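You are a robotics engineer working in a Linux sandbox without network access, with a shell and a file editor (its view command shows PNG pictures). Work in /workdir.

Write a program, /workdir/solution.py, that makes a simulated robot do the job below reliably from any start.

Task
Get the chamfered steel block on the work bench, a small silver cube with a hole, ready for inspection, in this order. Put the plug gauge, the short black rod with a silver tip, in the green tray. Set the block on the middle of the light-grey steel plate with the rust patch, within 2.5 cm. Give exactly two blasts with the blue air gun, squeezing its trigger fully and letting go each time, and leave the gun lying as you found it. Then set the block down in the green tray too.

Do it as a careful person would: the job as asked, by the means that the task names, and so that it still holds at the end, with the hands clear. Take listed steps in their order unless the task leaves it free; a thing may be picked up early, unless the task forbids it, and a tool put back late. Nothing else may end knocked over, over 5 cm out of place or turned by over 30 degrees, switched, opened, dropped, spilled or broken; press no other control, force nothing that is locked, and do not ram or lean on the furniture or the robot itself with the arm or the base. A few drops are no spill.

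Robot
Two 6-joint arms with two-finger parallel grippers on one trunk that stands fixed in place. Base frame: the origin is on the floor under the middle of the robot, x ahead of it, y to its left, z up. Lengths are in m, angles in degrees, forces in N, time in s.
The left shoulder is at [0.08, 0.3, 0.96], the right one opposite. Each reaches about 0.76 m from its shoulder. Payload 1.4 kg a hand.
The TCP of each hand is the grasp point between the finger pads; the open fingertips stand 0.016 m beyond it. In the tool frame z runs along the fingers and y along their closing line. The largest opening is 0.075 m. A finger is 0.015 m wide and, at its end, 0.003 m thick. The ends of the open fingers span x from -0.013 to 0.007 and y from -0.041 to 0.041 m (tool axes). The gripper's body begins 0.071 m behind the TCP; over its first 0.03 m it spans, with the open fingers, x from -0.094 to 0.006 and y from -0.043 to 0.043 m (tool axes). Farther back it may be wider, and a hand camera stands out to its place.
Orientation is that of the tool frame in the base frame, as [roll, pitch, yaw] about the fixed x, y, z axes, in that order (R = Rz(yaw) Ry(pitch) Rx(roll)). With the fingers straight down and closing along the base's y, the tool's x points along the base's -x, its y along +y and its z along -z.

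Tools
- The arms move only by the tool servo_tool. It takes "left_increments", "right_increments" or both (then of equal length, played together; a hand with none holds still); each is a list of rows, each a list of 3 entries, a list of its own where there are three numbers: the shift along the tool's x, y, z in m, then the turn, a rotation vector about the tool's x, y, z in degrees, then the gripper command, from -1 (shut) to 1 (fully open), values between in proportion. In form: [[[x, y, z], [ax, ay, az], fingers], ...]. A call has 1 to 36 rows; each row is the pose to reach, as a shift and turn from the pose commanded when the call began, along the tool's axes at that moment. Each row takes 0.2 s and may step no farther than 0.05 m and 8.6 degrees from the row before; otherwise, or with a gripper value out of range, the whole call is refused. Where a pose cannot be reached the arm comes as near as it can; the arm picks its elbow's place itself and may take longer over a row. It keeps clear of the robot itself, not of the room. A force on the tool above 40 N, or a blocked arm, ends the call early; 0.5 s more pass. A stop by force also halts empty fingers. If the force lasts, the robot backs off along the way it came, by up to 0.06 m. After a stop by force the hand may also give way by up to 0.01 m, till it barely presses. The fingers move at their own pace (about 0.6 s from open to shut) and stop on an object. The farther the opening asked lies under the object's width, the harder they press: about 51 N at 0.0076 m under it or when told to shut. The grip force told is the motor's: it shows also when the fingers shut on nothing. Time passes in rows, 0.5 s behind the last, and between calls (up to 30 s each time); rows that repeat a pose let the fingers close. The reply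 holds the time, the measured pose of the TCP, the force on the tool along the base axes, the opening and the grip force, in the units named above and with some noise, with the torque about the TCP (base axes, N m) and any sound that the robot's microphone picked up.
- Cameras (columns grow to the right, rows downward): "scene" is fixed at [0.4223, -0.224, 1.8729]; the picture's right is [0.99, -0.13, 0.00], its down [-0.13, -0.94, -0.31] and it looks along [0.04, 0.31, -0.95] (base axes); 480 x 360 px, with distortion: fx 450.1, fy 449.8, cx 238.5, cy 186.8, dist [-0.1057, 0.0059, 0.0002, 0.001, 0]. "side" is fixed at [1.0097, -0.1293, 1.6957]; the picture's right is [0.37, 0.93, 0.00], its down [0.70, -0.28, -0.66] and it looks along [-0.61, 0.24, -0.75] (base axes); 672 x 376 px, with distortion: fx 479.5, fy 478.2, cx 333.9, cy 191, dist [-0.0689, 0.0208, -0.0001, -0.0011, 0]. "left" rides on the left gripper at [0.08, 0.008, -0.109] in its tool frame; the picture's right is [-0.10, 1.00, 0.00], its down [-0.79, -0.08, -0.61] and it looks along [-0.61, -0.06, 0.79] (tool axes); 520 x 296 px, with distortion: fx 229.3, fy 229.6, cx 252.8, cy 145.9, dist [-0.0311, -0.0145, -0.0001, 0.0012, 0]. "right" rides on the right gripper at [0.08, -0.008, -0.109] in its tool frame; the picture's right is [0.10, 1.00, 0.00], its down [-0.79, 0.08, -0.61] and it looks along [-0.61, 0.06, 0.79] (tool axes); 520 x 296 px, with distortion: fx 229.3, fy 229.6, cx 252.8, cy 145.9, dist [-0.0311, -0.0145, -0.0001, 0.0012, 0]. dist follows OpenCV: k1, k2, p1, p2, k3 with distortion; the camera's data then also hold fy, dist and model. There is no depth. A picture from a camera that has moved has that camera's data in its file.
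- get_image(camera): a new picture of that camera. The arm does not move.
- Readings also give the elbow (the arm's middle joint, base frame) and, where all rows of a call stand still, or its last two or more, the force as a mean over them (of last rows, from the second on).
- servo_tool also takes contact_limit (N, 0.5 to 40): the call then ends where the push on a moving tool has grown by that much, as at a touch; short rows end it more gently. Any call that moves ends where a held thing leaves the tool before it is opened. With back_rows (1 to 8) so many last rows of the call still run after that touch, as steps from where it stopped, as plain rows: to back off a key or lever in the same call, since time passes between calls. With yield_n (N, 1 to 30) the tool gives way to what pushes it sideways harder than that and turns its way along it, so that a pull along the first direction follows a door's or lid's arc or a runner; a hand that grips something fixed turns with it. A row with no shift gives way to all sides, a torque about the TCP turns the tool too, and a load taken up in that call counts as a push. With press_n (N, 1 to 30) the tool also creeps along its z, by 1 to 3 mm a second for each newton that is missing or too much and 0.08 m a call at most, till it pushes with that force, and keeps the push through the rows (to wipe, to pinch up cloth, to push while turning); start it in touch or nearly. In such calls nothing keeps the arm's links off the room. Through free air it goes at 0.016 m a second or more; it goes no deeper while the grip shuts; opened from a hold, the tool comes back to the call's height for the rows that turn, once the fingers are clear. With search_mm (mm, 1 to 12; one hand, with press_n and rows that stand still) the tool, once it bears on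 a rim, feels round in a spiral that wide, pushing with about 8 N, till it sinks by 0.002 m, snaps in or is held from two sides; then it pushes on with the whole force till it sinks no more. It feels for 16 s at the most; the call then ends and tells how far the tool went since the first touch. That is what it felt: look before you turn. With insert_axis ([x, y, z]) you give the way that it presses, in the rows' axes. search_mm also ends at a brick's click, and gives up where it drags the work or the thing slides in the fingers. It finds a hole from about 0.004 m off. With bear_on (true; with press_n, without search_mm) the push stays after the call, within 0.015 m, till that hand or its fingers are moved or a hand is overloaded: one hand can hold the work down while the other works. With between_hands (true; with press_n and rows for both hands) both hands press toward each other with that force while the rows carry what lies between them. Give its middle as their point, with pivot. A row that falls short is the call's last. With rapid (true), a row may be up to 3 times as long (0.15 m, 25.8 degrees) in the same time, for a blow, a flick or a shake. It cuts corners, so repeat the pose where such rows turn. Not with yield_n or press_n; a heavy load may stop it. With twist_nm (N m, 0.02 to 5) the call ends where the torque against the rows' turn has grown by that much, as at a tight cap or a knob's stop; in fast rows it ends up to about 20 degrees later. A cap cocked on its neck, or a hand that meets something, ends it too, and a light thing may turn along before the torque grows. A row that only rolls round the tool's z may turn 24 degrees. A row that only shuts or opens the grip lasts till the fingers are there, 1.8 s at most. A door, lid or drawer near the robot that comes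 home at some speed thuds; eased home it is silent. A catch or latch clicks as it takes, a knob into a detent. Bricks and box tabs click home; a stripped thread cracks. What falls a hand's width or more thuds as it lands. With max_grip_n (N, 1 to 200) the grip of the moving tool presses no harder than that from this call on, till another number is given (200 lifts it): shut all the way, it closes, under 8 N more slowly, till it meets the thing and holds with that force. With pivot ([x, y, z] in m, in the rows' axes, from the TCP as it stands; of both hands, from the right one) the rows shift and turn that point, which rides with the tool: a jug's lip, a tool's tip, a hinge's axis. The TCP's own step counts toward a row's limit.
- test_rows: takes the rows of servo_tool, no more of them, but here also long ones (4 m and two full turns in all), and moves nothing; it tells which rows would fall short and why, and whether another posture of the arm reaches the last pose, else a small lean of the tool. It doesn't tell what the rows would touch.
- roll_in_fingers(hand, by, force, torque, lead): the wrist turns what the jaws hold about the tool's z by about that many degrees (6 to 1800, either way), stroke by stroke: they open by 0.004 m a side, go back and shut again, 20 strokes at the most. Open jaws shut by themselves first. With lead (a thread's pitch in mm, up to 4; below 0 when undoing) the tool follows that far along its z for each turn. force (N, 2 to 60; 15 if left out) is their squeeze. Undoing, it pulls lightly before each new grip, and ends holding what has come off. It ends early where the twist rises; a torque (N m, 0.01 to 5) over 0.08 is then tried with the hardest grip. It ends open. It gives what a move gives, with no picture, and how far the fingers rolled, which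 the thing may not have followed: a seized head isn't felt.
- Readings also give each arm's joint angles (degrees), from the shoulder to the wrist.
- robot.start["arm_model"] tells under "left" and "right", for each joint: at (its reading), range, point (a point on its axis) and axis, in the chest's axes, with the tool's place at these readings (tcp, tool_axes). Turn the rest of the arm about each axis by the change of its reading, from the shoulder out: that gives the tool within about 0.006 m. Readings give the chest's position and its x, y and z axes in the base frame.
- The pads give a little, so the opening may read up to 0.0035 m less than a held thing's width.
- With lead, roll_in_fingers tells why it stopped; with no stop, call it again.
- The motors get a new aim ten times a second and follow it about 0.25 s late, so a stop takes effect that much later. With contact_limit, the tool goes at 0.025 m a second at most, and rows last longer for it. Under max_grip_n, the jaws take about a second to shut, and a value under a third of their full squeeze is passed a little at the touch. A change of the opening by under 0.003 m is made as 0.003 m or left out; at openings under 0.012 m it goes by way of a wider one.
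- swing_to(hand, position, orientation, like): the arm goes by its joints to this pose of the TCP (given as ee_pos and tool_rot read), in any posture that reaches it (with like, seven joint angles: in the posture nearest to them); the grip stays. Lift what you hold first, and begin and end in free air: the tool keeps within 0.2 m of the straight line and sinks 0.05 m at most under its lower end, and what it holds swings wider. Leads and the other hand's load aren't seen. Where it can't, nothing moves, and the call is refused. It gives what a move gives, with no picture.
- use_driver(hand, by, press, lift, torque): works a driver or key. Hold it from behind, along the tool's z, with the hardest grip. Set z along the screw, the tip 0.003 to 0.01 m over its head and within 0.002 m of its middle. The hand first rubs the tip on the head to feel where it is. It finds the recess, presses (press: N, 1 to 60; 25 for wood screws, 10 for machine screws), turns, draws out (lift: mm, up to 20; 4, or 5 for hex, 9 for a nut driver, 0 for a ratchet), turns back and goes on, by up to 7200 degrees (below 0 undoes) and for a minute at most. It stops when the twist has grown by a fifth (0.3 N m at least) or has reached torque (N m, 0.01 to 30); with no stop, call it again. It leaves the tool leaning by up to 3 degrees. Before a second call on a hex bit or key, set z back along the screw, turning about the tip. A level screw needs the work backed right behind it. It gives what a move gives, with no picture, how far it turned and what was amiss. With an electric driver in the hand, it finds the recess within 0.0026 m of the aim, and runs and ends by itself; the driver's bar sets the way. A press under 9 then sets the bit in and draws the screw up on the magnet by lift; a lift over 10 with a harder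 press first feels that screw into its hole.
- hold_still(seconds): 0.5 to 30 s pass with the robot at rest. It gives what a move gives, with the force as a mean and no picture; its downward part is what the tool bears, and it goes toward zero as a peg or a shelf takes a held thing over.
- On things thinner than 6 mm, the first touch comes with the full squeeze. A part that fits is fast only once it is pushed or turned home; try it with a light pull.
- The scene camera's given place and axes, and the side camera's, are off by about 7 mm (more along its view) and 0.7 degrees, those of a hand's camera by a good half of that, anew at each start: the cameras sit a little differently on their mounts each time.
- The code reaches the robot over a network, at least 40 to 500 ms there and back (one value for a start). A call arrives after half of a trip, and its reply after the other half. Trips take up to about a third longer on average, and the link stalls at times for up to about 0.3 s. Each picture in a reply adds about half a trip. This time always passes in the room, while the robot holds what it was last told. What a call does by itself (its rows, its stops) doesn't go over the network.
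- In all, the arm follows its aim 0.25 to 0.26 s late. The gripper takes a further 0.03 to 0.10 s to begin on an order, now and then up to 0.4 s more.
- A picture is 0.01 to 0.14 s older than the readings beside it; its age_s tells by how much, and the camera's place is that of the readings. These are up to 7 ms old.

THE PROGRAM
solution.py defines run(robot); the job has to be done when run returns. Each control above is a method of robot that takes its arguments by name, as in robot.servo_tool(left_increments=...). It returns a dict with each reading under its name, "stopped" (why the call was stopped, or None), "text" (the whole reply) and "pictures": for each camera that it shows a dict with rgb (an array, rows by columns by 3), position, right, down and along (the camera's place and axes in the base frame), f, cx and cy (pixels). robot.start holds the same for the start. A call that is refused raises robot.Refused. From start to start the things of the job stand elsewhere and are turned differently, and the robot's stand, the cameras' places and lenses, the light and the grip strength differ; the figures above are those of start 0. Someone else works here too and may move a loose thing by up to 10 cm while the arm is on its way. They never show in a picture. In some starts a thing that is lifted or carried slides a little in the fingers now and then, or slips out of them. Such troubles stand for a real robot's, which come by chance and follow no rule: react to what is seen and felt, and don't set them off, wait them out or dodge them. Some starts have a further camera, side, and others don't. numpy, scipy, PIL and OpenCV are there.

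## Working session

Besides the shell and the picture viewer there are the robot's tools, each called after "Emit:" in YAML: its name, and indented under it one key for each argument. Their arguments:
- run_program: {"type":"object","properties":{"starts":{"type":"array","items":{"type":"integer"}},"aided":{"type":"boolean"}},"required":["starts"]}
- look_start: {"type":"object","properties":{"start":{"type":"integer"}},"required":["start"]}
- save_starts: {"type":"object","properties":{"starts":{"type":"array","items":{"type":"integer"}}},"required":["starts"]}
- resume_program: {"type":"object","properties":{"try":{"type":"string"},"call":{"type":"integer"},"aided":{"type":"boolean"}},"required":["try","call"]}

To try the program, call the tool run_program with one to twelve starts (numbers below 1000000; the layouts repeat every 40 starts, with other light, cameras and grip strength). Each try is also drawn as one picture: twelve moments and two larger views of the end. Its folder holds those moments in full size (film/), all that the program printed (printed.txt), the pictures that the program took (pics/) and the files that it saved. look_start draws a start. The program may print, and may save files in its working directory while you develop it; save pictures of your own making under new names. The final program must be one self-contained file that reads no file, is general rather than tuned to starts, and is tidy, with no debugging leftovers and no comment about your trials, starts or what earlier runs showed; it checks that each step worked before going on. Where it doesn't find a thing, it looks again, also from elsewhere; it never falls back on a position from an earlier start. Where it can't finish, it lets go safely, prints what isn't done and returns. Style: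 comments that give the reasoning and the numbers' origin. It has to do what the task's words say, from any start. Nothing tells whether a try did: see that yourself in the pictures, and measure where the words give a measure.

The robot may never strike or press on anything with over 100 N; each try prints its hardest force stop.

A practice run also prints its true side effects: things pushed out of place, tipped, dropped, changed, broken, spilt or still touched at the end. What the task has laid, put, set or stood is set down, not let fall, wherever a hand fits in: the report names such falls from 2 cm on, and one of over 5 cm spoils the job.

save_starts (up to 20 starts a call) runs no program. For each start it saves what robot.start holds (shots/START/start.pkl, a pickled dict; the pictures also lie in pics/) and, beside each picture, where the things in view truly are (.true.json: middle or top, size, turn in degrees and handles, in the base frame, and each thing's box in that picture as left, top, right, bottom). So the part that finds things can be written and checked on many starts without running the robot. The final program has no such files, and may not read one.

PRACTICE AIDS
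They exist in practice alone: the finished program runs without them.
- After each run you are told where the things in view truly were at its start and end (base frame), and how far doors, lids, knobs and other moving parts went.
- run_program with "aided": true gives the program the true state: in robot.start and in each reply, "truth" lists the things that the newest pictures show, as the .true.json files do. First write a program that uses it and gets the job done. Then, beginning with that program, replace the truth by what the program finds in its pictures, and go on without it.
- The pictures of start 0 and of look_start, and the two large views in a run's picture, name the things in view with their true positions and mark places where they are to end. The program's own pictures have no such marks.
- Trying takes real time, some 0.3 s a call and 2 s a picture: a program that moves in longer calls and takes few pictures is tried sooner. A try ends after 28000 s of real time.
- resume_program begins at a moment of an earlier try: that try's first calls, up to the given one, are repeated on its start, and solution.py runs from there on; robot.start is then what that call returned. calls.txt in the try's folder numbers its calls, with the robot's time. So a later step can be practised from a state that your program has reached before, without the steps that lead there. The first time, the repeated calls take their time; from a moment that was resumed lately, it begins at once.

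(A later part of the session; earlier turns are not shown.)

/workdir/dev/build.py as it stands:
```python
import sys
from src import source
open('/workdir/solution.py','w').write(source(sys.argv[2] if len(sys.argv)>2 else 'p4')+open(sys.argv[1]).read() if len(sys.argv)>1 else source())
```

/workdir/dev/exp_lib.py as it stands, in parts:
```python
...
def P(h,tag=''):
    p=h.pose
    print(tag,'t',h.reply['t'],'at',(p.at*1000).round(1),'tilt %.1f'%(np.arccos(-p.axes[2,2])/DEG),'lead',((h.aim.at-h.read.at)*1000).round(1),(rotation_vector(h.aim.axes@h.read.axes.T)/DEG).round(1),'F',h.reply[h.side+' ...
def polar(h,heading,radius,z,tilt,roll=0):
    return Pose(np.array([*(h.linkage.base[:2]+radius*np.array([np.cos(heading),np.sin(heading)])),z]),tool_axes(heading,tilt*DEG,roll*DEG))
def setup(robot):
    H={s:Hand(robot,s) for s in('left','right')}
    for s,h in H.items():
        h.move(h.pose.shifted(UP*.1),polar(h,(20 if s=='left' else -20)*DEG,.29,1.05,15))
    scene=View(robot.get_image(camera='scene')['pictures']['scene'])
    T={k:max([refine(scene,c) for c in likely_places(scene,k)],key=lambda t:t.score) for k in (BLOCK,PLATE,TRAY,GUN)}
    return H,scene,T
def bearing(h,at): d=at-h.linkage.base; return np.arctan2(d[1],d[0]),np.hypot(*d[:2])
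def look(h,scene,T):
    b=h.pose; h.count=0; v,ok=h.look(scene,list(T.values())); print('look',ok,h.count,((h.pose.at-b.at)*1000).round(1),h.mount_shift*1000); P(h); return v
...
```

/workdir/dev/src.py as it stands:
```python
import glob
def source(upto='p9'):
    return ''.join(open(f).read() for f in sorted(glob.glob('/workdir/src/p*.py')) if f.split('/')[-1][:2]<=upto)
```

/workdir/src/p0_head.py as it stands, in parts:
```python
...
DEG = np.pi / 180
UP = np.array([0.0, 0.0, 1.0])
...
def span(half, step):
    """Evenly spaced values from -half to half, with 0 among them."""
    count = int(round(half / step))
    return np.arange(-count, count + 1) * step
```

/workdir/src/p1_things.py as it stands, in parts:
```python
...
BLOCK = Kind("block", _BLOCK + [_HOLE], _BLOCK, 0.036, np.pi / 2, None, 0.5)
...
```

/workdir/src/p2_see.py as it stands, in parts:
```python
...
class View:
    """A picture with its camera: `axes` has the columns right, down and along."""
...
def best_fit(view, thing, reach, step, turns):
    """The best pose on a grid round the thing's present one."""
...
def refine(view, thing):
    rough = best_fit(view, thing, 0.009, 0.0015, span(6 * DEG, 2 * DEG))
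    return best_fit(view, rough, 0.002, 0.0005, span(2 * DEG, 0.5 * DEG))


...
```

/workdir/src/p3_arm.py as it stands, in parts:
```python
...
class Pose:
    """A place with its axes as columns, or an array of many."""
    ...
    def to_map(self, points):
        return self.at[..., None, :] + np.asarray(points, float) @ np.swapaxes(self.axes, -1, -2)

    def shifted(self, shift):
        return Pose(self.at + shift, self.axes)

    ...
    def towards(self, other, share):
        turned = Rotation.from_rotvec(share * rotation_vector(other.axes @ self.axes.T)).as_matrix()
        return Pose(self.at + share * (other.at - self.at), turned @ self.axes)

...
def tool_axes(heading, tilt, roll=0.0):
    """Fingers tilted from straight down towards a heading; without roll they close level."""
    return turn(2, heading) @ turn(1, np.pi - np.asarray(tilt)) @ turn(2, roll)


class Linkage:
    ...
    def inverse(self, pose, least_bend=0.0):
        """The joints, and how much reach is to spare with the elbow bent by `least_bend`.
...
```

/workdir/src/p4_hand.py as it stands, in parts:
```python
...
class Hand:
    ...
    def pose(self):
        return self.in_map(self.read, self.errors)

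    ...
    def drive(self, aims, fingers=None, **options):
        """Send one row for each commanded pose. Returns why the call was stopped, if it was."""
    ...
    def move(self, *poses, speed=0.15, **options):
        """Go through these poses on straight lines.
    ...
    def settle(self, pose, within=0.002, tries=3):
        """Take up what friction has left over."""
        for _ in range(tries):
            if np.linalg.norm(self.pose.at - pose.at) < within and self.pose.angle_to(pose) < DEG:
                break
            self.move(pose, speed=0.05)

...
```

Emit:
run_program:
  starts: [29]

```text
start 29: the program ran to its end; ended at 56 s after 40 calls; force stops 0; side effects: none; picture: runs/008_start29/film.png
truly, at the start (base frame, m): plug gauge middle [0.61, 0.0, 0.925], turned 180.0 degrees; green tray middle [0.647, 0.209, 0.914], turned -23.0 degrees; chamfered steel block middle [0.798, -0.074, 0.918], turned -151.0 degrees; steel plate middle [0.61, 0.0, 0.908], turned -90.0 degrees; blue air gun trigger middle [0.636, -0.18, 0.91], turned to -0.0 degrees (shut 0.0, open 14.0); green tray top [0.647, 0.209, 0.902], turned -24.0 degrees; steel slug middle [0.571, 0.48, 0.908], turned 180.0 degrees; steel slug middle [0.59, 0.461, 0.908], turned 180.0 degrees; air blow gun middle [0.603, -0.195, 0.911], turned -4.0 degrees; scrap tin middle [0.59, 0.48, 0.93], turned -180.0 degrees; steel slug middle [0.59, 0.499, 0.908], turned -180.0 degrees; steel slug middle [0.609, 0.48, 0.908], turned 180.0 degrees; wire brush middle [0.68, 0.66, 0.92], turned -100.0 degrees; vice jaw middle [0.838, 0.36, 0.943], slid to 0.0 (shut -0.03, open 0.052)
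truly, at the end (base frame, m): plug gauge middle [0.61, 0.0, 0.925], turned 180.0 degrees; green tray middle [0.647, 0.209, 0.914], turned -23.0 degrees; chamfered steel block middle [0.798, -0.074, 0.918], turned -151.0 degrees; steel plate middle [0.61, 0.0, 0.908], turned -90.0 degrees; blue air gun trigger middle [0.636, -0.18, 0.91], turned to -0.0 degrees (shut 0.0, open 14.0); green tray top [0.647, 0.209, 0.902], turned -24.0 degrees; air blow gun middle [0.603, -0.195, 0.911], turned -4.0 degrees; steel slug middle [0.571, 0.48, 0.908], turned 180.0 degrees; scrap tin middle [0.59, 0.48, 0.93], turned -180.0 degrees; steel slug middle [0.59, 0.461, 0.908], turned 180.0 degrees; steel slug middle [0.59, 0.499, 0.908], turned -180.0 degrees; steel slug middle [0.609, 0.48, 0.908], turned 180.0 degrees; wire brush middle [0.68, 0.66, 0.92], turned -100.0 degrees
truly, parts that move: blue air gun trigger turns from 0 (shut) to 14 (open) degrees: -0 at the start, -0 to -0 on the way, -0 at the end; vice jaw slides from -30 (shut) to 52 (open) mm: 0 at the start, 0 to 0 on the way, 0 at the end
look True 137 [-2.6 -5.9 -4.4] [3. 3. 5.]
 t 21.3 at [ 531.9 -167.  1039.8] tilt 32.9 lead [ 3.1  2.5 -2.9] [-0.2  0.2  0.7] F [-5.8, -2.0, -3.9] op 0.075 None 
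look True 174 [ 0.9 -1.2 -0.4] [3. 3. 5.]
 t 24.8 at [ 593.1 -120.2  994. ] tilt 42.2 lead [ 0.4  3.4 -7.2] [0.4 0.7 0.3] F [-3.7, -0.9, -0.1] op 0.075 None 
camera touch 75
look False 31 [1.  0.5 3.3] [3. 3. 5.]
 t 28.7 at [ 712.1  -74.9 1012.7] tilt 74.6 lead [ 0.6  2.7 -6.9] [0.2 0.1 0.1] F [-2.3, -1.4, 0.6] op 0.075 None 
look False 0 [-0.1  0.3 -0.3] [3. 3. 5.]
 t 32.0 at [713.4 -74.6 980.5] tilt 75.7 lead [-0.3  1.7 -9.5] [-0.2  0.7 -0.1] F [1.0, 0.3, 1.3] op 0.075 None 
  tcp z 975.8 tilt 75.7 cam 924.3 lead -8.8 [-0.2  0.7 -0.1] [1.4, -0.5, 2.2]
  tcp z 973.0 tilt 75.7 cam 921.4 lead -9.9 [-0.2  0.7 -0.1] [-0.4, -0.6, 1.2]
  tcp z 970.4 tilt 75.9 cam 918.5 lead -11.4 [-0.3  0.9 -0.1] [2.5, -0.6, 3.1]
  tcp z 971.2 tilt 76.3 cam 918.4 lead -16.2 [-0.4  1.3 -0.1] [5.3, 0.1, 5.1]
  tcp z 971.4 tilt 76.5 cam 918.1 lead -20.4 [-0.5  1.5 -0.1] [0.7, 0.0, 4.7]
camera touch 62
look True 108 [ 0.2  1.4 -1.3] [3. 3. 5.]
 t 41.5 at [692.8 -81.3 990.9] tilt 63.0 lead [-0.6  0.5 -1.3] [-0.4  0.1  0.1] F [-5.8, -2.0, -2.0] op 0.075 None 
look True 108 [1.5 0.8 0. ] [3. 3. 5.]
 t 45.2 at [693.6 -81.2 953.2] tilt 62.6 lead [ 1.   0.5 -9.3] [-0.3  0.6  0.3] F [-0.6, -0.6, 1.1] op 0.075 None 
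  tcp z 949.4 tilt 62.6 cam 927.9 lead -9.5 [-0.3  0.6  0.3] [-0.2, 1.0, 1.5]
  tcp z 946.0 tilt 62.7 cam 924.3 lead -10.1 [-0.3  0.7  0.3] [-1.8, -0.7, 1.5]
  tcp z 942.2 tilt 62.7 cam 920.5 lead -10.3 [-0.3  0.7  0.3] [0.3, -0.3, 2.3]
  tcp z 936.8 tilt 62.7 cam 915.1 lead -8.9 [-0.3  0.7  0.3] [-0.8, -0.9, 1.3]
  tcp z 934.7 tilt 62.8 cam 912.7 lead -10.8 [-0.3  0.8  0.3] [1.2, -0.4, 1.2]
  tcp z 933.9 tilt 62.9 cam 911.7 lead -14.0 [-0.3  0.9  0.3] [-2.5, 0.3, 2.4]
  tcp z 933.7 tilt 62.9 cam 911.5 lead -17.8 [-0.3  0.9  0.3] [1.0, 1.4, 5.0]
  tcp z 933.5 tilt 63.0 cam 911.0 lead -21.6 [-0.4  1.   0.3] [3.3, 1.1, 7.2]
```

```bash
cd /workdir; cat runs/008_start29/printed.txt | cut -c1-150; ls runs/008_start29/pics | grep png
```

```text
look True 137 [-2.6 -5.9 -4.4] [3. 3. 5.]
 t 21.3 at [ 531.9 -167.  1039.8] tilt 32.9 lead [ 3.1  2.5 -2.9] [-0.2  0.2  0.7] F [-5.8, -2.0, -3.9] op 0.075 None 
look True 174 [ 0.9 -1.2 -0.4] [3. 3. 5.]
 t 24.8 at [ 593.1 -120.2  994. ] tilt 42.2 lead [ 0.4  3.4 -7.2] [0.4 0.7 0.3] F [-3.7, -0.9, -0.1] op 0.075 None 
camera touch 75
look False 31 [1.  0.5 3.3] [3. 3. 5.]
 t 28.7 at [ 712.1  -74.9 1012.7] tilt 74.6 lead [ 0.6  2.7 -6.9] [0.2 0.1 0.1] F [-2.3, -1.4, 0.6] op 0.075 None 
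look False 0 [-0.1  0.3 -0.3] [3. 3. 5.]
 t 32.0 at [713.4 -74.6 980.5] tilt 75.7 lead [-0.3  1.7 -9.5] [-0.2  0.7 -0.1] F [1.0, 0.3, 1.3] op 0.075 None 
  tcp z 975.8 tilt 75.7 cam 924.3 lead -8.8 [-0.2  0.7 -0.1] [1.4, -0.5, 2.2]
  tcp z 973.0 tilt 75.7 cam 921.4 lead -9.9 [-0.2  0.7 -0.1] [-0.4, -0.6, 1.2]
  tcp z 970.4 tilt 75.9 cam 918.5 lead -11.4 [-0.3  0.9 -0.1] [2.5, -0.6, 3.1]
  tcp z 971.2 tilt 76.3 cam 918.4 lead -16.2 [-0.4  1.3 -0.1] [5.3, 0.1, 5.1]
  tcp z 971.4 tilt 76.5 cam 918.1 lead -20.4 [-0.5  1.5 -0.1] [0.7, 0.0, 4.7]
camera touch 62
look True 108 [ 0.2  1.4 -1.3] [3. 3. 5.]
 t 41.5 at [692.8 -81.3 990.9] tilt 63.0 lead [-0.6  0.5 -1.3] [-0.4  0.1  0.1] F [-5.8, -2.0, -2.0] op 0.075 None 
look True 108 [1.5 0.8 0. ] [3. 3. 5.]
 t 45.2 at [693.6 -81.2 953.2] tilt 62.6 lead [ 1.   0.5 -9.3] [-0.3  0.6  0.3] F [-0.6, -0.6, 1.1] op 0.075 None 
  tcp z 949.4 tilt 62.6 cam 927.9 lead -9.5 [-0.3  0.6  0.3] [-0.2, 1.0, 1.5]
  tcp z 946.0 tilt 62.7 cam 924.3 lead -10.1 [-0.3  0.7  0.3] [-1.8, -0.7, 1.5]
  tcp z 942.2 tilt 62.7 cam 920.5 lead -10.3 [-0.3  0.7  0.3] [0.3, -0.3, 2.3]
  tcp z 936.8 tilt 62.7 cam 915.1 lead -8.9 [-0.3  0.7  0.3] [-0.8, -0.9, 1.3]
  tcp z 934.7 tilt 62.8 cam 912.7 lead -10.8 [-0.3  0.8  0.3] [1.2, -0.4, 1.2]
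  tcp z 933.9 tilt 62.9 cam 911.7 lead -14.0 [-0.3  0.9  0.3] [-2.5, 0.3, 2.4]
  tcp z 933.7 tilt 62.9 cam 911.5 lead -17.8 [-0.3  0.9  0.3] [1.0, 1.4, 5.0]
  tcp z 933.5 tilt 63.0 cam 911.0 lead -21.6 [-0.4  1.   0.3] [3.3, 1.1, 7.2]
000_left.png
000_right.png
000_scene.png
000_side.png
004_scene.png
008_right.png
011_right.png
015_right.png
018_right.png
025_side.png
026_right.png
031_right.png
035_right.png
045_side.png
046_right.png
```

```bash
cd /workdir/dev; cat > exp3.py <<'E'
def run(robot):
    H,scene,T=setup(robot); h=H['right']
    az,r=bearing(h,T[BLOCK].at)
    h.move(polar(h,az,.5,1.04,35)); look(h,scene,T)
    h.move(polar(h,az,.6,1.02,50,-30)); look(h,scene,T)
    tilt,roll=80,-70
    axes=tool_axes(az,tilt*DEG,roll*DEG)
    tip=np.array([.007,.0395,.015])
    g=Pose(T[BLOCK].at+[0,0,.036]-axes@tip,axes)
    j,spare=h.linkage.inverse(g,15*DEG); print(j/DEG,spare)
    u=np.array([np.cos(az),np.sin(az),0]); g=g.shifted(u*min(spare,.004))
    h.move(g.shifted(UP*.04-u*.05)); look(h,scene,T)
    h.move(g.shifted(UP*.012),speed=.05); h.settle(g.shifted(UP*.012)); look(h,scene,T)
    def tp(tag): print(tag,(h.pose.to_map([tip])[0]*1000).round(1),end=''); P(h)
    for k in range(12):
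        h.drive([h.aim.shifted(-.005*UP)]*2); tp('s')
        if (h.aim.at-h.read.at)[2]<-.024: break
    robot.get_image(camera='side'); robot.get_image(camera='right')
    d=np.array([-.1,-.015,0])
    for k in range(4):
        a0=h.aim; h.drive([a0.shifted(d*j/16) for j in range(1,5)]); tp('drag')
        robot.get_image(camera='right')
    h.move(h.pose.shifted(UP*.06)); P(h)
E
cat exp_lib.py exp3.py > e.py; python3 build.py e.py
```

```text
(no output)
```

Emit:
run_program:
  starts: [29]

```text
start 29: the program ran to its end; ended at 55 s after 37 calls; force stops 0; side effects: none; picture: runs/009_start29/film.png
truly, at the start (base frame, m): plug gauge middle [0.61, 0.0, 0.925], turned 180.0 degrees; green tray middle [0.647, 0.209, 0.914], turned -23.0 degrees; chamfered steel block middle [0.798, -0.074, 0.918], turned -151.0 degrees; steel plate middle [0.61, 0.0, 0.908], turned -90.0 degrees; blue air gun trigger middle [0.636, -0.18, 0.91], turned to -0.0 degrees (shut 0.0, open 14.0); green tray top [0.647, 0.209, 0.902], turned -24.0 degrees; steel slug middle [0.571, 0.48, 0.908], turned 180.0 degrees; steel slug middle [0.59, 0.461, 0.908], turned 180.0 degrees; air blow gun middle [0.603, -0.195, 0.911], turned -4.0 degrees; scrap tin middle [0.59, 0.48, 0.93], turned -180.0 degrees; steel slug middle [0.59, 0.499, 0.908], turned -180.0 degrees; steel slug middle [0.609, 0.48, 0.908], turned 180.0 degrees; wire brush middle [0.68, 0.66, 0.92], turned -100.0 degrees; vice jaw middle [0.838, 0.36, 0.943], slid to 0.0 (shut -0.03, open 0.052)
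truly, at the end (base frame, m): plug gauge middle [0.61, 0.0, 0.925], turned 180.0 degrees; green tray middle [0.647, 0.209, 0.914], turned -23.0 degrees; chamfered steel block middle [0.793, -0.076, 0.918], turned -148.0 degrees; steel plate middle [0.61, 0.0, 0.908], turned -90.0 degrees; blue air gun trigger middle [0.636, -0.18, 0.91], turned to -0.0 degrees (shut 0.0, open 14.0); green tray top [0.647, 0.209, 0.902], turned -24.0 degrees; air blow gun middle [0.603, -0.195, 0.911], turned -4.0 degrees; steel slug middle [0.571, 0.48, 0.908], turned 180.0 degrees; scrap tin middle [0.59, 0.48, 0.93], turned -180.0 degrees; steel slug middle [0.59, 0.461, 0.908], turned 180.0 degrees; steel slug middle [0.59, 0.499, 0.908], turned -180.0 degrees; steel slug middle [0.609, 0.48, 0.908], turned 180.0 degrees; wire brush middle [0.68, 0.66, 0.92], turned -100.0 degrees
truly, parts that move: blue air gun trigger turns from 0 (shut) to 14 (open) degrees: -0 at the start, -0 to -0 on the way, -0 at the end; vice jaw slides from -30 (shut) to 52 (open) mm: 0 at the start, 0 to 0 on the way, 0 at the end
.  -5.6] [3. 3. 4.]
 t 22.1 at [ 533.8 -165.7 1039.9] tilt 33.0 lead [ 1.9  1.3 -4. ] [-0.1  0.3  0.4] F [-0.1, -0.9, 0.4] op 0.075 None 
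look True 226 [ 0.5 -2.8 -0.9] [3. 3. 5.]
 t 26.1 at [ 635.6 -133.6 1018.3] tilt 49.2 lead [ 1.5  3.8 -3.3] [-0.1 -0.1  0.7] F [-7.1, -2.1, -2.6] op 0.075 None 
[ 19.95223627  74.33911302  15.          10.67696376   3.23015539 -69.42982285] -0.003674093656556021
look True 308 [ 5.1  4.1 -1.1] [4. 3. 2.]
 t 30.6 at [ 745.2  -96.7 1013.7] tilt 79.2 lead [ 2.8  1.  -1.8] [-0.  -0.5  0.3] F [-6.4, -2.7, -0.5] op 0.075 None 
look True 332 [-1.3  0.5 -2.2] [4. 3. 2.]
 t 37.2 at [788.5 -89.  979.7] tilt 79.0 lead [-0.4 -1.9  8.6] [ 0.1 -0.6 -0.1] F [8.2, 3.0, -0.7] op 0.075 None 
s [793.3 -80.3 934.3] t 39.3 at [788.3 -89.  975.9] tilt 79.1 lead [-0.1 -1.8  7.4] [ 0.1 -0.4 -0.1] F [11.0, 3.2, -0.3] op 0.075 None 
s [793.7 -80.2 934.1] t 40.4 at [788.5 -89.  975.7] tilt 79.5 lead [-0.2 -1.8  2.6] [-0.1 -0.1 -0.1] F [11.3, 4.2, 0.8] op 0.0748 None 
s [794.5 -80.1 933.8] t 41.4 at [788.9 -89.  975.3] tilt 80.0 lead [-0.5 -1.8 -2.1] [-0.2  0.4 -0.1] F [13.1, 5.3, -0.2] op 0.0748 None 
s [795.2 -79.5 933.1] t 42.5 at [789.3 -88.5 974.5] tilt 80.4 lead [-0.8 -2.2 -6.3] [-0.4  0.8 -0.1] F [7.0, 2.4, 2.1] op 0.0748 None 
s [795.8 -79.3 932.8] t 43.5 at [789.6 -88.5 974.2] tilt 80.9 lead [ -1.   -2.2 -11. ] [-0.6  1.2 -0.1] F [5.7, 2.4, 2.4] op 0.0748 None 
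s [796.5 -79.  932.7] t 44.6 at [789.7 -88.4 973.9] tilt 81.8 lead [ -0.8  -2.2 -15.8] [-0.9  2.1 -0.1] F [1.3, 1.2, 1.5] op 0.0748 None 
s [796.6 -79.2 932.6] t 45.6 at [789.7 -88.6 973.8] tilt 81.9 lead [ -0.8  -2.  -20.7] [-0.9  2.2 -0.1] F [-0.7, -0.4, 2.6] op 0.0748 None 
s [797.4 -78.9 932.8] t 46.7 at [790.1 -88.4 973.9] tilt 82.6 lead [ -1.   -2.1 -25.8] [-1.1  2.8 -0.1] F [5.0, 1.4, 1.9] op 0.0748 None 
drag [777.6 -82.9 932.4] t 48.6 at [769.3 -92.7 973.3] tilt 84.1 lead [ -4.4  -0.9 -25.2] [-1.6  4.2 -0.2] F [13.6, 4.1, 1.3] op 0.0748 None 
drag [747.7 -89.6 906.5] t 50.5 at [742.1 -98.5 948.1] tilt 80.0 lead [-2.8  1.2  0.2] [-0.1  0.4 -0.2] F [12.1, 3.4, -2.0] op 0.0748 None 
drag [723.2 -93.1 905.5] t 52.2 at [ 717.8 -101.7  947.1] tilt 79.7 lead [-3.3  1.2  1.2] [ 0.   0.2 -0.2] F [7.6, 1.7, -1.0] op 0.0748 None 
drag [697.8 -95.8 905.3] t 53.9 at [ 692.5 -104.4  947. ] tilt 79.6 lead [-2.8  0.5  1.4] [ 0.2  0.1 -0.2] F [6.9, 2.1, -0.9] op 0.0748 None 
 t 55.4 at [ 689.2 -104.   997.3] tilt 78.6 lead [ 0.3  0.1 11.1] [ 0.5 -0.9 -0.2] F [0.2, -0.4, -5.2] op 0.075 None
```

```bash
cd /workdir; cat > dev/mont.py <<'E'
import sys,glob,cv2,numpy as np
d=sys.argv[1]; pat=sys.argv[2] if len(sys.argv)>2 else '*'; cols=int(sys.argv[3]) if len(sys.argv)>3 else 3
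F=[f for f in sorted(glob.glob(f'/workdir/runs/{d}/pics/{pat}.png')) if '/000_' not in f]
if len(sys.argv)>5: F=F[int(sys.argv[4]):int(sys.argv[5])]
I=[]
for f in F:
    im=cv2.imread(f)
    if 'left' in f or 'right' in f: im=im[::-1,::-1]
    im=cv2.resize(im,(520,296)).copy(); cv2.putText(im,f.split('/')[-1][:-4],(5,18),0,.6,(0,255,255),2); I.append(im)
while len(I)%cols: I.append(I[0]*0)
cv2.imwrite('/workdir/dev/o.png',np.vstack([np.hstack(I[i:i+cols]) for i in range(0,len(I),cols)]))
E
python3 dev/mont.py 009_start29 '*_[rs]i*' 3
```

```text
(no output)
```

View /workdir/dev/o.png

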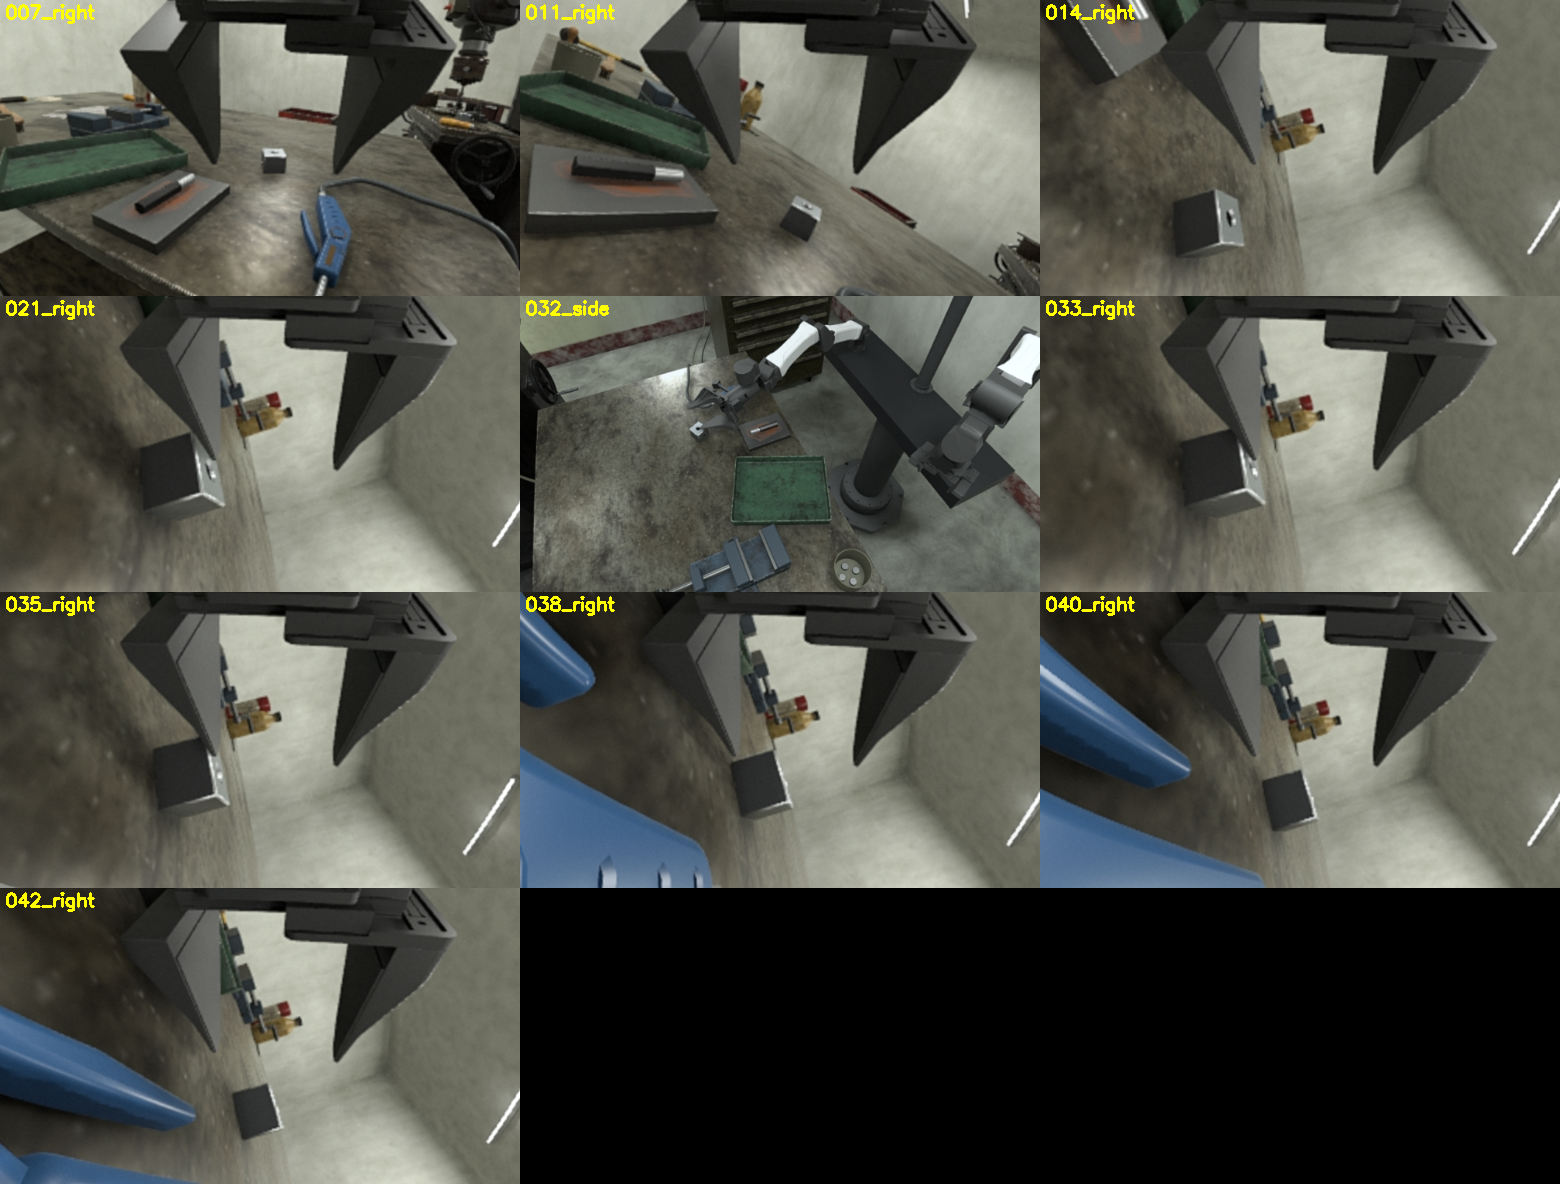

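```bash
cd /workdir/dev; cat > exp4.py <<'E'
def run(robot):
    H,scene,T=setup(robot); h=H['right']
    az,r=bearing(h,T[BLOCK].at)
    h.move(polar(h,az,.5,1.04,35)); look(h,scene,T)
    h.move(polar(h,az,.6,1.02,50,-30)); look(h,scene,T)
    tilt,roll=79,-70
    axes=tool_axes(az,tilt*DEG,roll*DEG)
    tip=np.array([.007,.0395,.015])
    u=np.array([np.cos(az),np.sin(az),0])
    def tp(tag): print(tag,(h.pose.to_map([tip])[0]*1000).round(1),end=''); P(h)
    for n,lead in enumerate((.045,.07)):
        g=Pose(T[BLOCK].at+[0,0,.036]-axes@tip,axes)
        j,spare=h.linkage.inverse(g,12*DEG); print(j/DEG,spare)
        g=g.shifted(u*min(spare,.01))
        if n==0: h.move(g.shifted(UP*.04-u*.05)); look(h,scene,T)
        h.move(g.shifted(UP*.012),speed=.05); h.settle(g.shifted(UP*.012))
        for k in range(12):
            h.move(g.shifted(-.014*UP),speed=.05); tp('s')
            if (h.aim.at-h.read.at)[2]<-lead: break
        robot.get_image(camera='right')
        for k in range(2):
            a0=h.aim; h.drive([a0.shifted(-u*.012*j/4) for j in range(1,5)]); tp('drag')
            robot.get_image(camera='right')
        h.drive([h.aim.towards(h.read,j/6) for j in range(1,7)]); tp('unload')
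        h.move(h.pose.shifted(UP*.03-u*.04)); P(h)
        sc=View(robot.get_image(camera='scene')['pictures']['scene']); b=refine(sc,best_fit(sc,T[BLOCK],.04,.002,span(45*DEG,5*DEG))); print('block',b.at-T[BLOCK].at,(b.yaw-T[BLOCK].yaw)/DEG,b.score); T[BLOCK]=b
    h.move(h.pose.shifted(UP*.06)); P(h)
E
cat exp_lib.py exp4.py > e.py; python3 build.py e.py
```

```text
(no output)
```

Emit:
run_program:
  starts: [29]

```text
start 29: the program ran to its end; ended at 71 s after 50 calls; force stops 0; side effects: none; picture: runs/010_start29/film.png
truly, at the start (base frame, m): plug gauge middle [0.61, 0.0, 0.925], turned 180.0 degrees; green tray middle [0.647, 0.209, 0.914], turned -23.0 degrees; chamfered steel block middle [0.798, -0.074, 0.918], turned -151.0 degrees; steel plate middle [0.61, 0.0, 0.908], turned -90.0 degrees; blue air gun trigger middle [0.636, -0.18, 0.91], turned to -0.0 degrees (shut 0.0, open 14.0); green tray top [0.647, 0.209, 0.902], turned -24.0 degrees; steel slug middle [0.571, 0.48, 0.908], turned 180.0 degrees; steel slug middle [0.59, 0.461, 0.908], turned 180.0 degrees; air blow gun middle [0.603, -0.195, 0.911], turned -4.0 degrees; scrap tin middle [0.59, 0.48, 0.93], turned -180.0 degrees; steel slug middle [0.59, 0.499, 0.908], turned -180.0 degrees; steel slug middle [0.609, 0.48, 0.908], turned 180.0 degrees; wire brush middle [0.68, 0.66, 0.92], turned -100.0 degrees; vice jaw middle [0.838, 0.36, 0.943], slid to 0.0 (shut -0.03, open 0.052)
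truly, at the end (base frame, m): plug gauge middle [0.61, 0.0, 0.925], turned 180.0 degrees; green tray middle [0.647, 0.209, 0.914], turned -23.0 degrees; chamfered steel block middle [0.775, -0.082, 0.918], turned -147.0 degrees; steel plate middle [0.61, 0.0, 0.908], turned -90.0 degrees; blue air gun trigger middle [0.636, -0.18, 0.91], turned to -0.0 degrees (shut 0.0, open 14.0); green tray top [0.647, 0.209, 0.902], turned -24.0 degrees; air blow gun middle [0.603, -0.195, 0.911], turned -4.0 degrees; steel slug middle [0.571, 0.48, 0.908], turned 180.0 degrees; scrap tin middle [0.59, 0.48, 0.93], turned -180.0 degrees; steel slug middle [0.59, 0.461, 0.908], turned 180.0 degrees; steel slug middle [0.59, 0.499, 0.908], turned -180.0 degrees; steel slug middle [0.609, 0.48, 0.908], turned 180.0 degrees; wire brush middle [0.68, 0.66, 0.92], turned -100.0 degrees
truly, parts that move: blue air gun trigger turns from 0 (shut) to 14 (open) degrees: -0 at the start, -0 to -0 on the way, -0 at the end; vice jaw slides from -30 (shut) to 52 (open) mm: 0 at the start, 0 to 0 on the way, 0 at the end
1 -88.1 974.1] tilt 80.6 lead [ -6.6  -3.3 -53.2] [-2.4  8.3  0. ] F [6.5, 1.9, 1.6] op 0.0747 None 
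drag [787.3 -81.7 932.4] t 44.7 at [781.2 -90.7 973.8] tilt 80.8 lead [ -8.   -3.9 -52.9] [-2.4  8.5 -0.1] F [9.2, 3.2, 2.5] op 0.0747 None 
drag [776.8 -85.1 932.3] t 46.4 at [770.6 -94.1 973.8] tilt 80.8 lead [ -8.9  -3.8 -52.9] [-2.4  8.5 -0.1] F [8.7, 2.8, 2.2] op 0.0747 None 
unload [776.8 -85.1 937.3] t 48.7 at [770.4 -94.1 978.6] tilt 81.2 lead [ 0.3  0.1 -4.9] [-0.1  0.4 -0.1] F [2.1, 1.3, 0.8] op 0.075 None 
 t 49.8 at [ 733.3 -105.7  993.9] tilt 79.7 lead [-1.2  0.   9.8] [ 0.5 -1.  -0.1] F [11.8, 4.1, -2.2] op 0.075 None 
block [-0.018  -0.0045  0.    ] 5.500000000000001 0.6801156908627025
[ 20.13076748  66.71278892  29.20178574   5.10500555   3.39495218 -69.33930012] 0.014002533633387937
s [791.2 -79.4 937. ] t 56.1 at [785.3 -88.4 978.4] tilt 80.5 lead [-1.  -0.3 -4.3] [-0.   0.8  0.1] F [11.9, 5.2, 0.9] op 0.0748 None 
s [791.8 -79.9 936. ] t 57.2 at [785.7 -89.1 977.4] tilt 80.8 lead [ -1.1  -0.4 -18.1] [-0.7  2.4  0.2] F [7.1, 2.6, 1.9] op 0.0748 None 
s [791.5 -79.5 934.8] t 58.2 at [785.5 -88.6 976.2] tilt 80.6 lead [ -1.2  -1.  -30.8] [-1.4  3.9  0.2] F [-12.0, -4.1, 1.0] op 0.0748 None 
s [792.  -80.  933.8] t 59.3 at [786.1 -89.  975.2] tilt 80.5 lead [ -1.8  -1.2 -42.4] [-1.8  5.3  0.2] F [-15.1, -5.4, 4.0] op 0.0748 None 
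s [792.3 -80.4 933.3] t 60.4 at [786.5 -89.3 974.7] tilt 80.3 lead [ -2.8  -1.2 -53.6] [-2.1  6.6  0.2] F [-9.8, -3.2, 4.5] op 0.0747 None 
s [793.4 -80.  932.7] t 61.4 at [787.5 -88.9 974.2] tilt 80.3 lead [ -5.   -1.6 -64.2] [-2.4  7.9  0.2] F [-8.2, -3.1, 6.0] op 0.0747 None 
s [793.6 -79.6 932.4] t 62.5 at [787.8 -88.5 973.9] tilt 80.3 lead [ -7.3  -2.4 -74.4] [-2.7  9.1  0.2] F [-6.5, -0.9, 5.3] op 0.0745 None 
drag [789.1 -80.5 933. ] t 64.2 at [781.8 -89.9 974.1] tilt 82.5 lead [-12.2  -4.  -74.8] [-3.5 11.2  0.2] F [11.0, 3.8, 4.6] op 0.0745 None 
drag [778.8 -83.8 931.8] t 65.9 at [771.5 -93.3 973. ] tilt 82.4 lead [-13.4  -4.  -73.7] [-3.4 11.1  0.2] F [8.6, 1.9, 4.0] op 0.0745 None 
unload [778.6 -83.9 936. ] t 68.0 at [770.9 -93.4 977.1] tilt 83.1 lead [ 0.8  0.2 -4.1] [-0.1  0.7 -0. ] F [-5.1, -2.0, -0.3] op 0.075 None 
 t 69.0 at [ 735.4 -105.4  990.9] tilt 81.1 lead [-2.5  0.5 12.1] [ 0.7 -1.2 -0. ] F [8.0, 3.2, -1.0] op 0.075 None 
block [-0.004  -0.0015  0.    ] 0.0 0.65484791147617
 t 70.7 at [ 734.7 -105.4 1048.7] tilt 81.5 lead [-1.7  0.6 14.3] [ 0.6 -0.8 -0.1] F [-1.5, -1.1, -3.0] op 0.075 None
```

```bash
cd /workdir; head -n 16 runs/010_start29/printed.txt | tail -n 10 | cut -c1-170; python3 dev/mont.py 010_start29 '*_right' 3 3 9
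```

```text
 t 30.3 at [ 745.4  -96.3 1015.2] tilt 78.7 lead [ 2.7  0.2 -2.1] [ 0.  -0.4  0.2] F [-4.3, -1.8, 0.3] op 0.075 None 
s [794.9 -79.6 935.3] t 37.6 at [789.  -88.6 976.7] tilt 80.4 lead [ 1.2 -3.3  4.2] [ 0.  -0.1 -0.2] F [3.3, 1.3, 0.6] op 0.075 None 
s [795.1 -81.1 934.3] t 38.7 at [789.4 -90.  975.8] tilt 80.2 lead [ 1.4 -2.2 -8. ] [-0.4  1.  -0. ] F [-14.2, -4.9, -0.9] op 0.075 None 
s [797.3 -80.4 934.2] t 39.9 at [791.7 -89.3 975.8] tilt 80.0 lead [ -0.8  -1.9 -20.1] [-0.6  2.   0.1] F [6.3, 3.9, 1.9] op 0.0748 None 
s [799.  -79.2 934. ] t 40.9 at [792.3 -88.4 975.3] tilt 81.6 lead [ -3.2  -2.2 -31.9] [-1.4  4.5  0.3] F [8.4, 3.2, 2.6] op 0.0748 None 
s [798.4 -79.4 933. ] t 42.0 at [791.8 -88.6 974.3] tilt 81.3 lead [ -5.2  -2.5 -42.7] [-2.1  6.7  0.3] F [0.8, 0.8, 2.0] op 0.0748 None 
s [797.1 -79.2 932.7] t 43.0 at [791.1 -88.1 974.1] tilt 80.6 lead [ -6.6  -3.3 -53.2] [-2.4  8.3  0. ] F [6.5, 1.9, 1.6] op 0.0747 None 
drag [787.3 -81.7 932.4] t 44.7 at [781.2 -90.7 973.8] tilt 80.8 lead [ -8.   -3.9 -52.9] [-2.4  8.5 -0.1] F [9.2, 3.2, 2.5] op 0.0747 None 
drag [776.8 -85.1 932.3] t 46.4 at [770.6 -94.1 973.8] tilt 80.8 lead [ -8.9  -3.8 -52.9] [-2.4  8.5 -0.1] F [8.7, 2.8, 2.2] op 0.0747 None 
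unload [776.8 -85.1 937.3] t 48.7 at [770.4 -94.1 978.6] tilt 81.2 lead [ 0.3  0.1 -4.9] [-0.1  0.4 -0.1] F [2.1, 1.3, 0.8] op 0.075 None 
```

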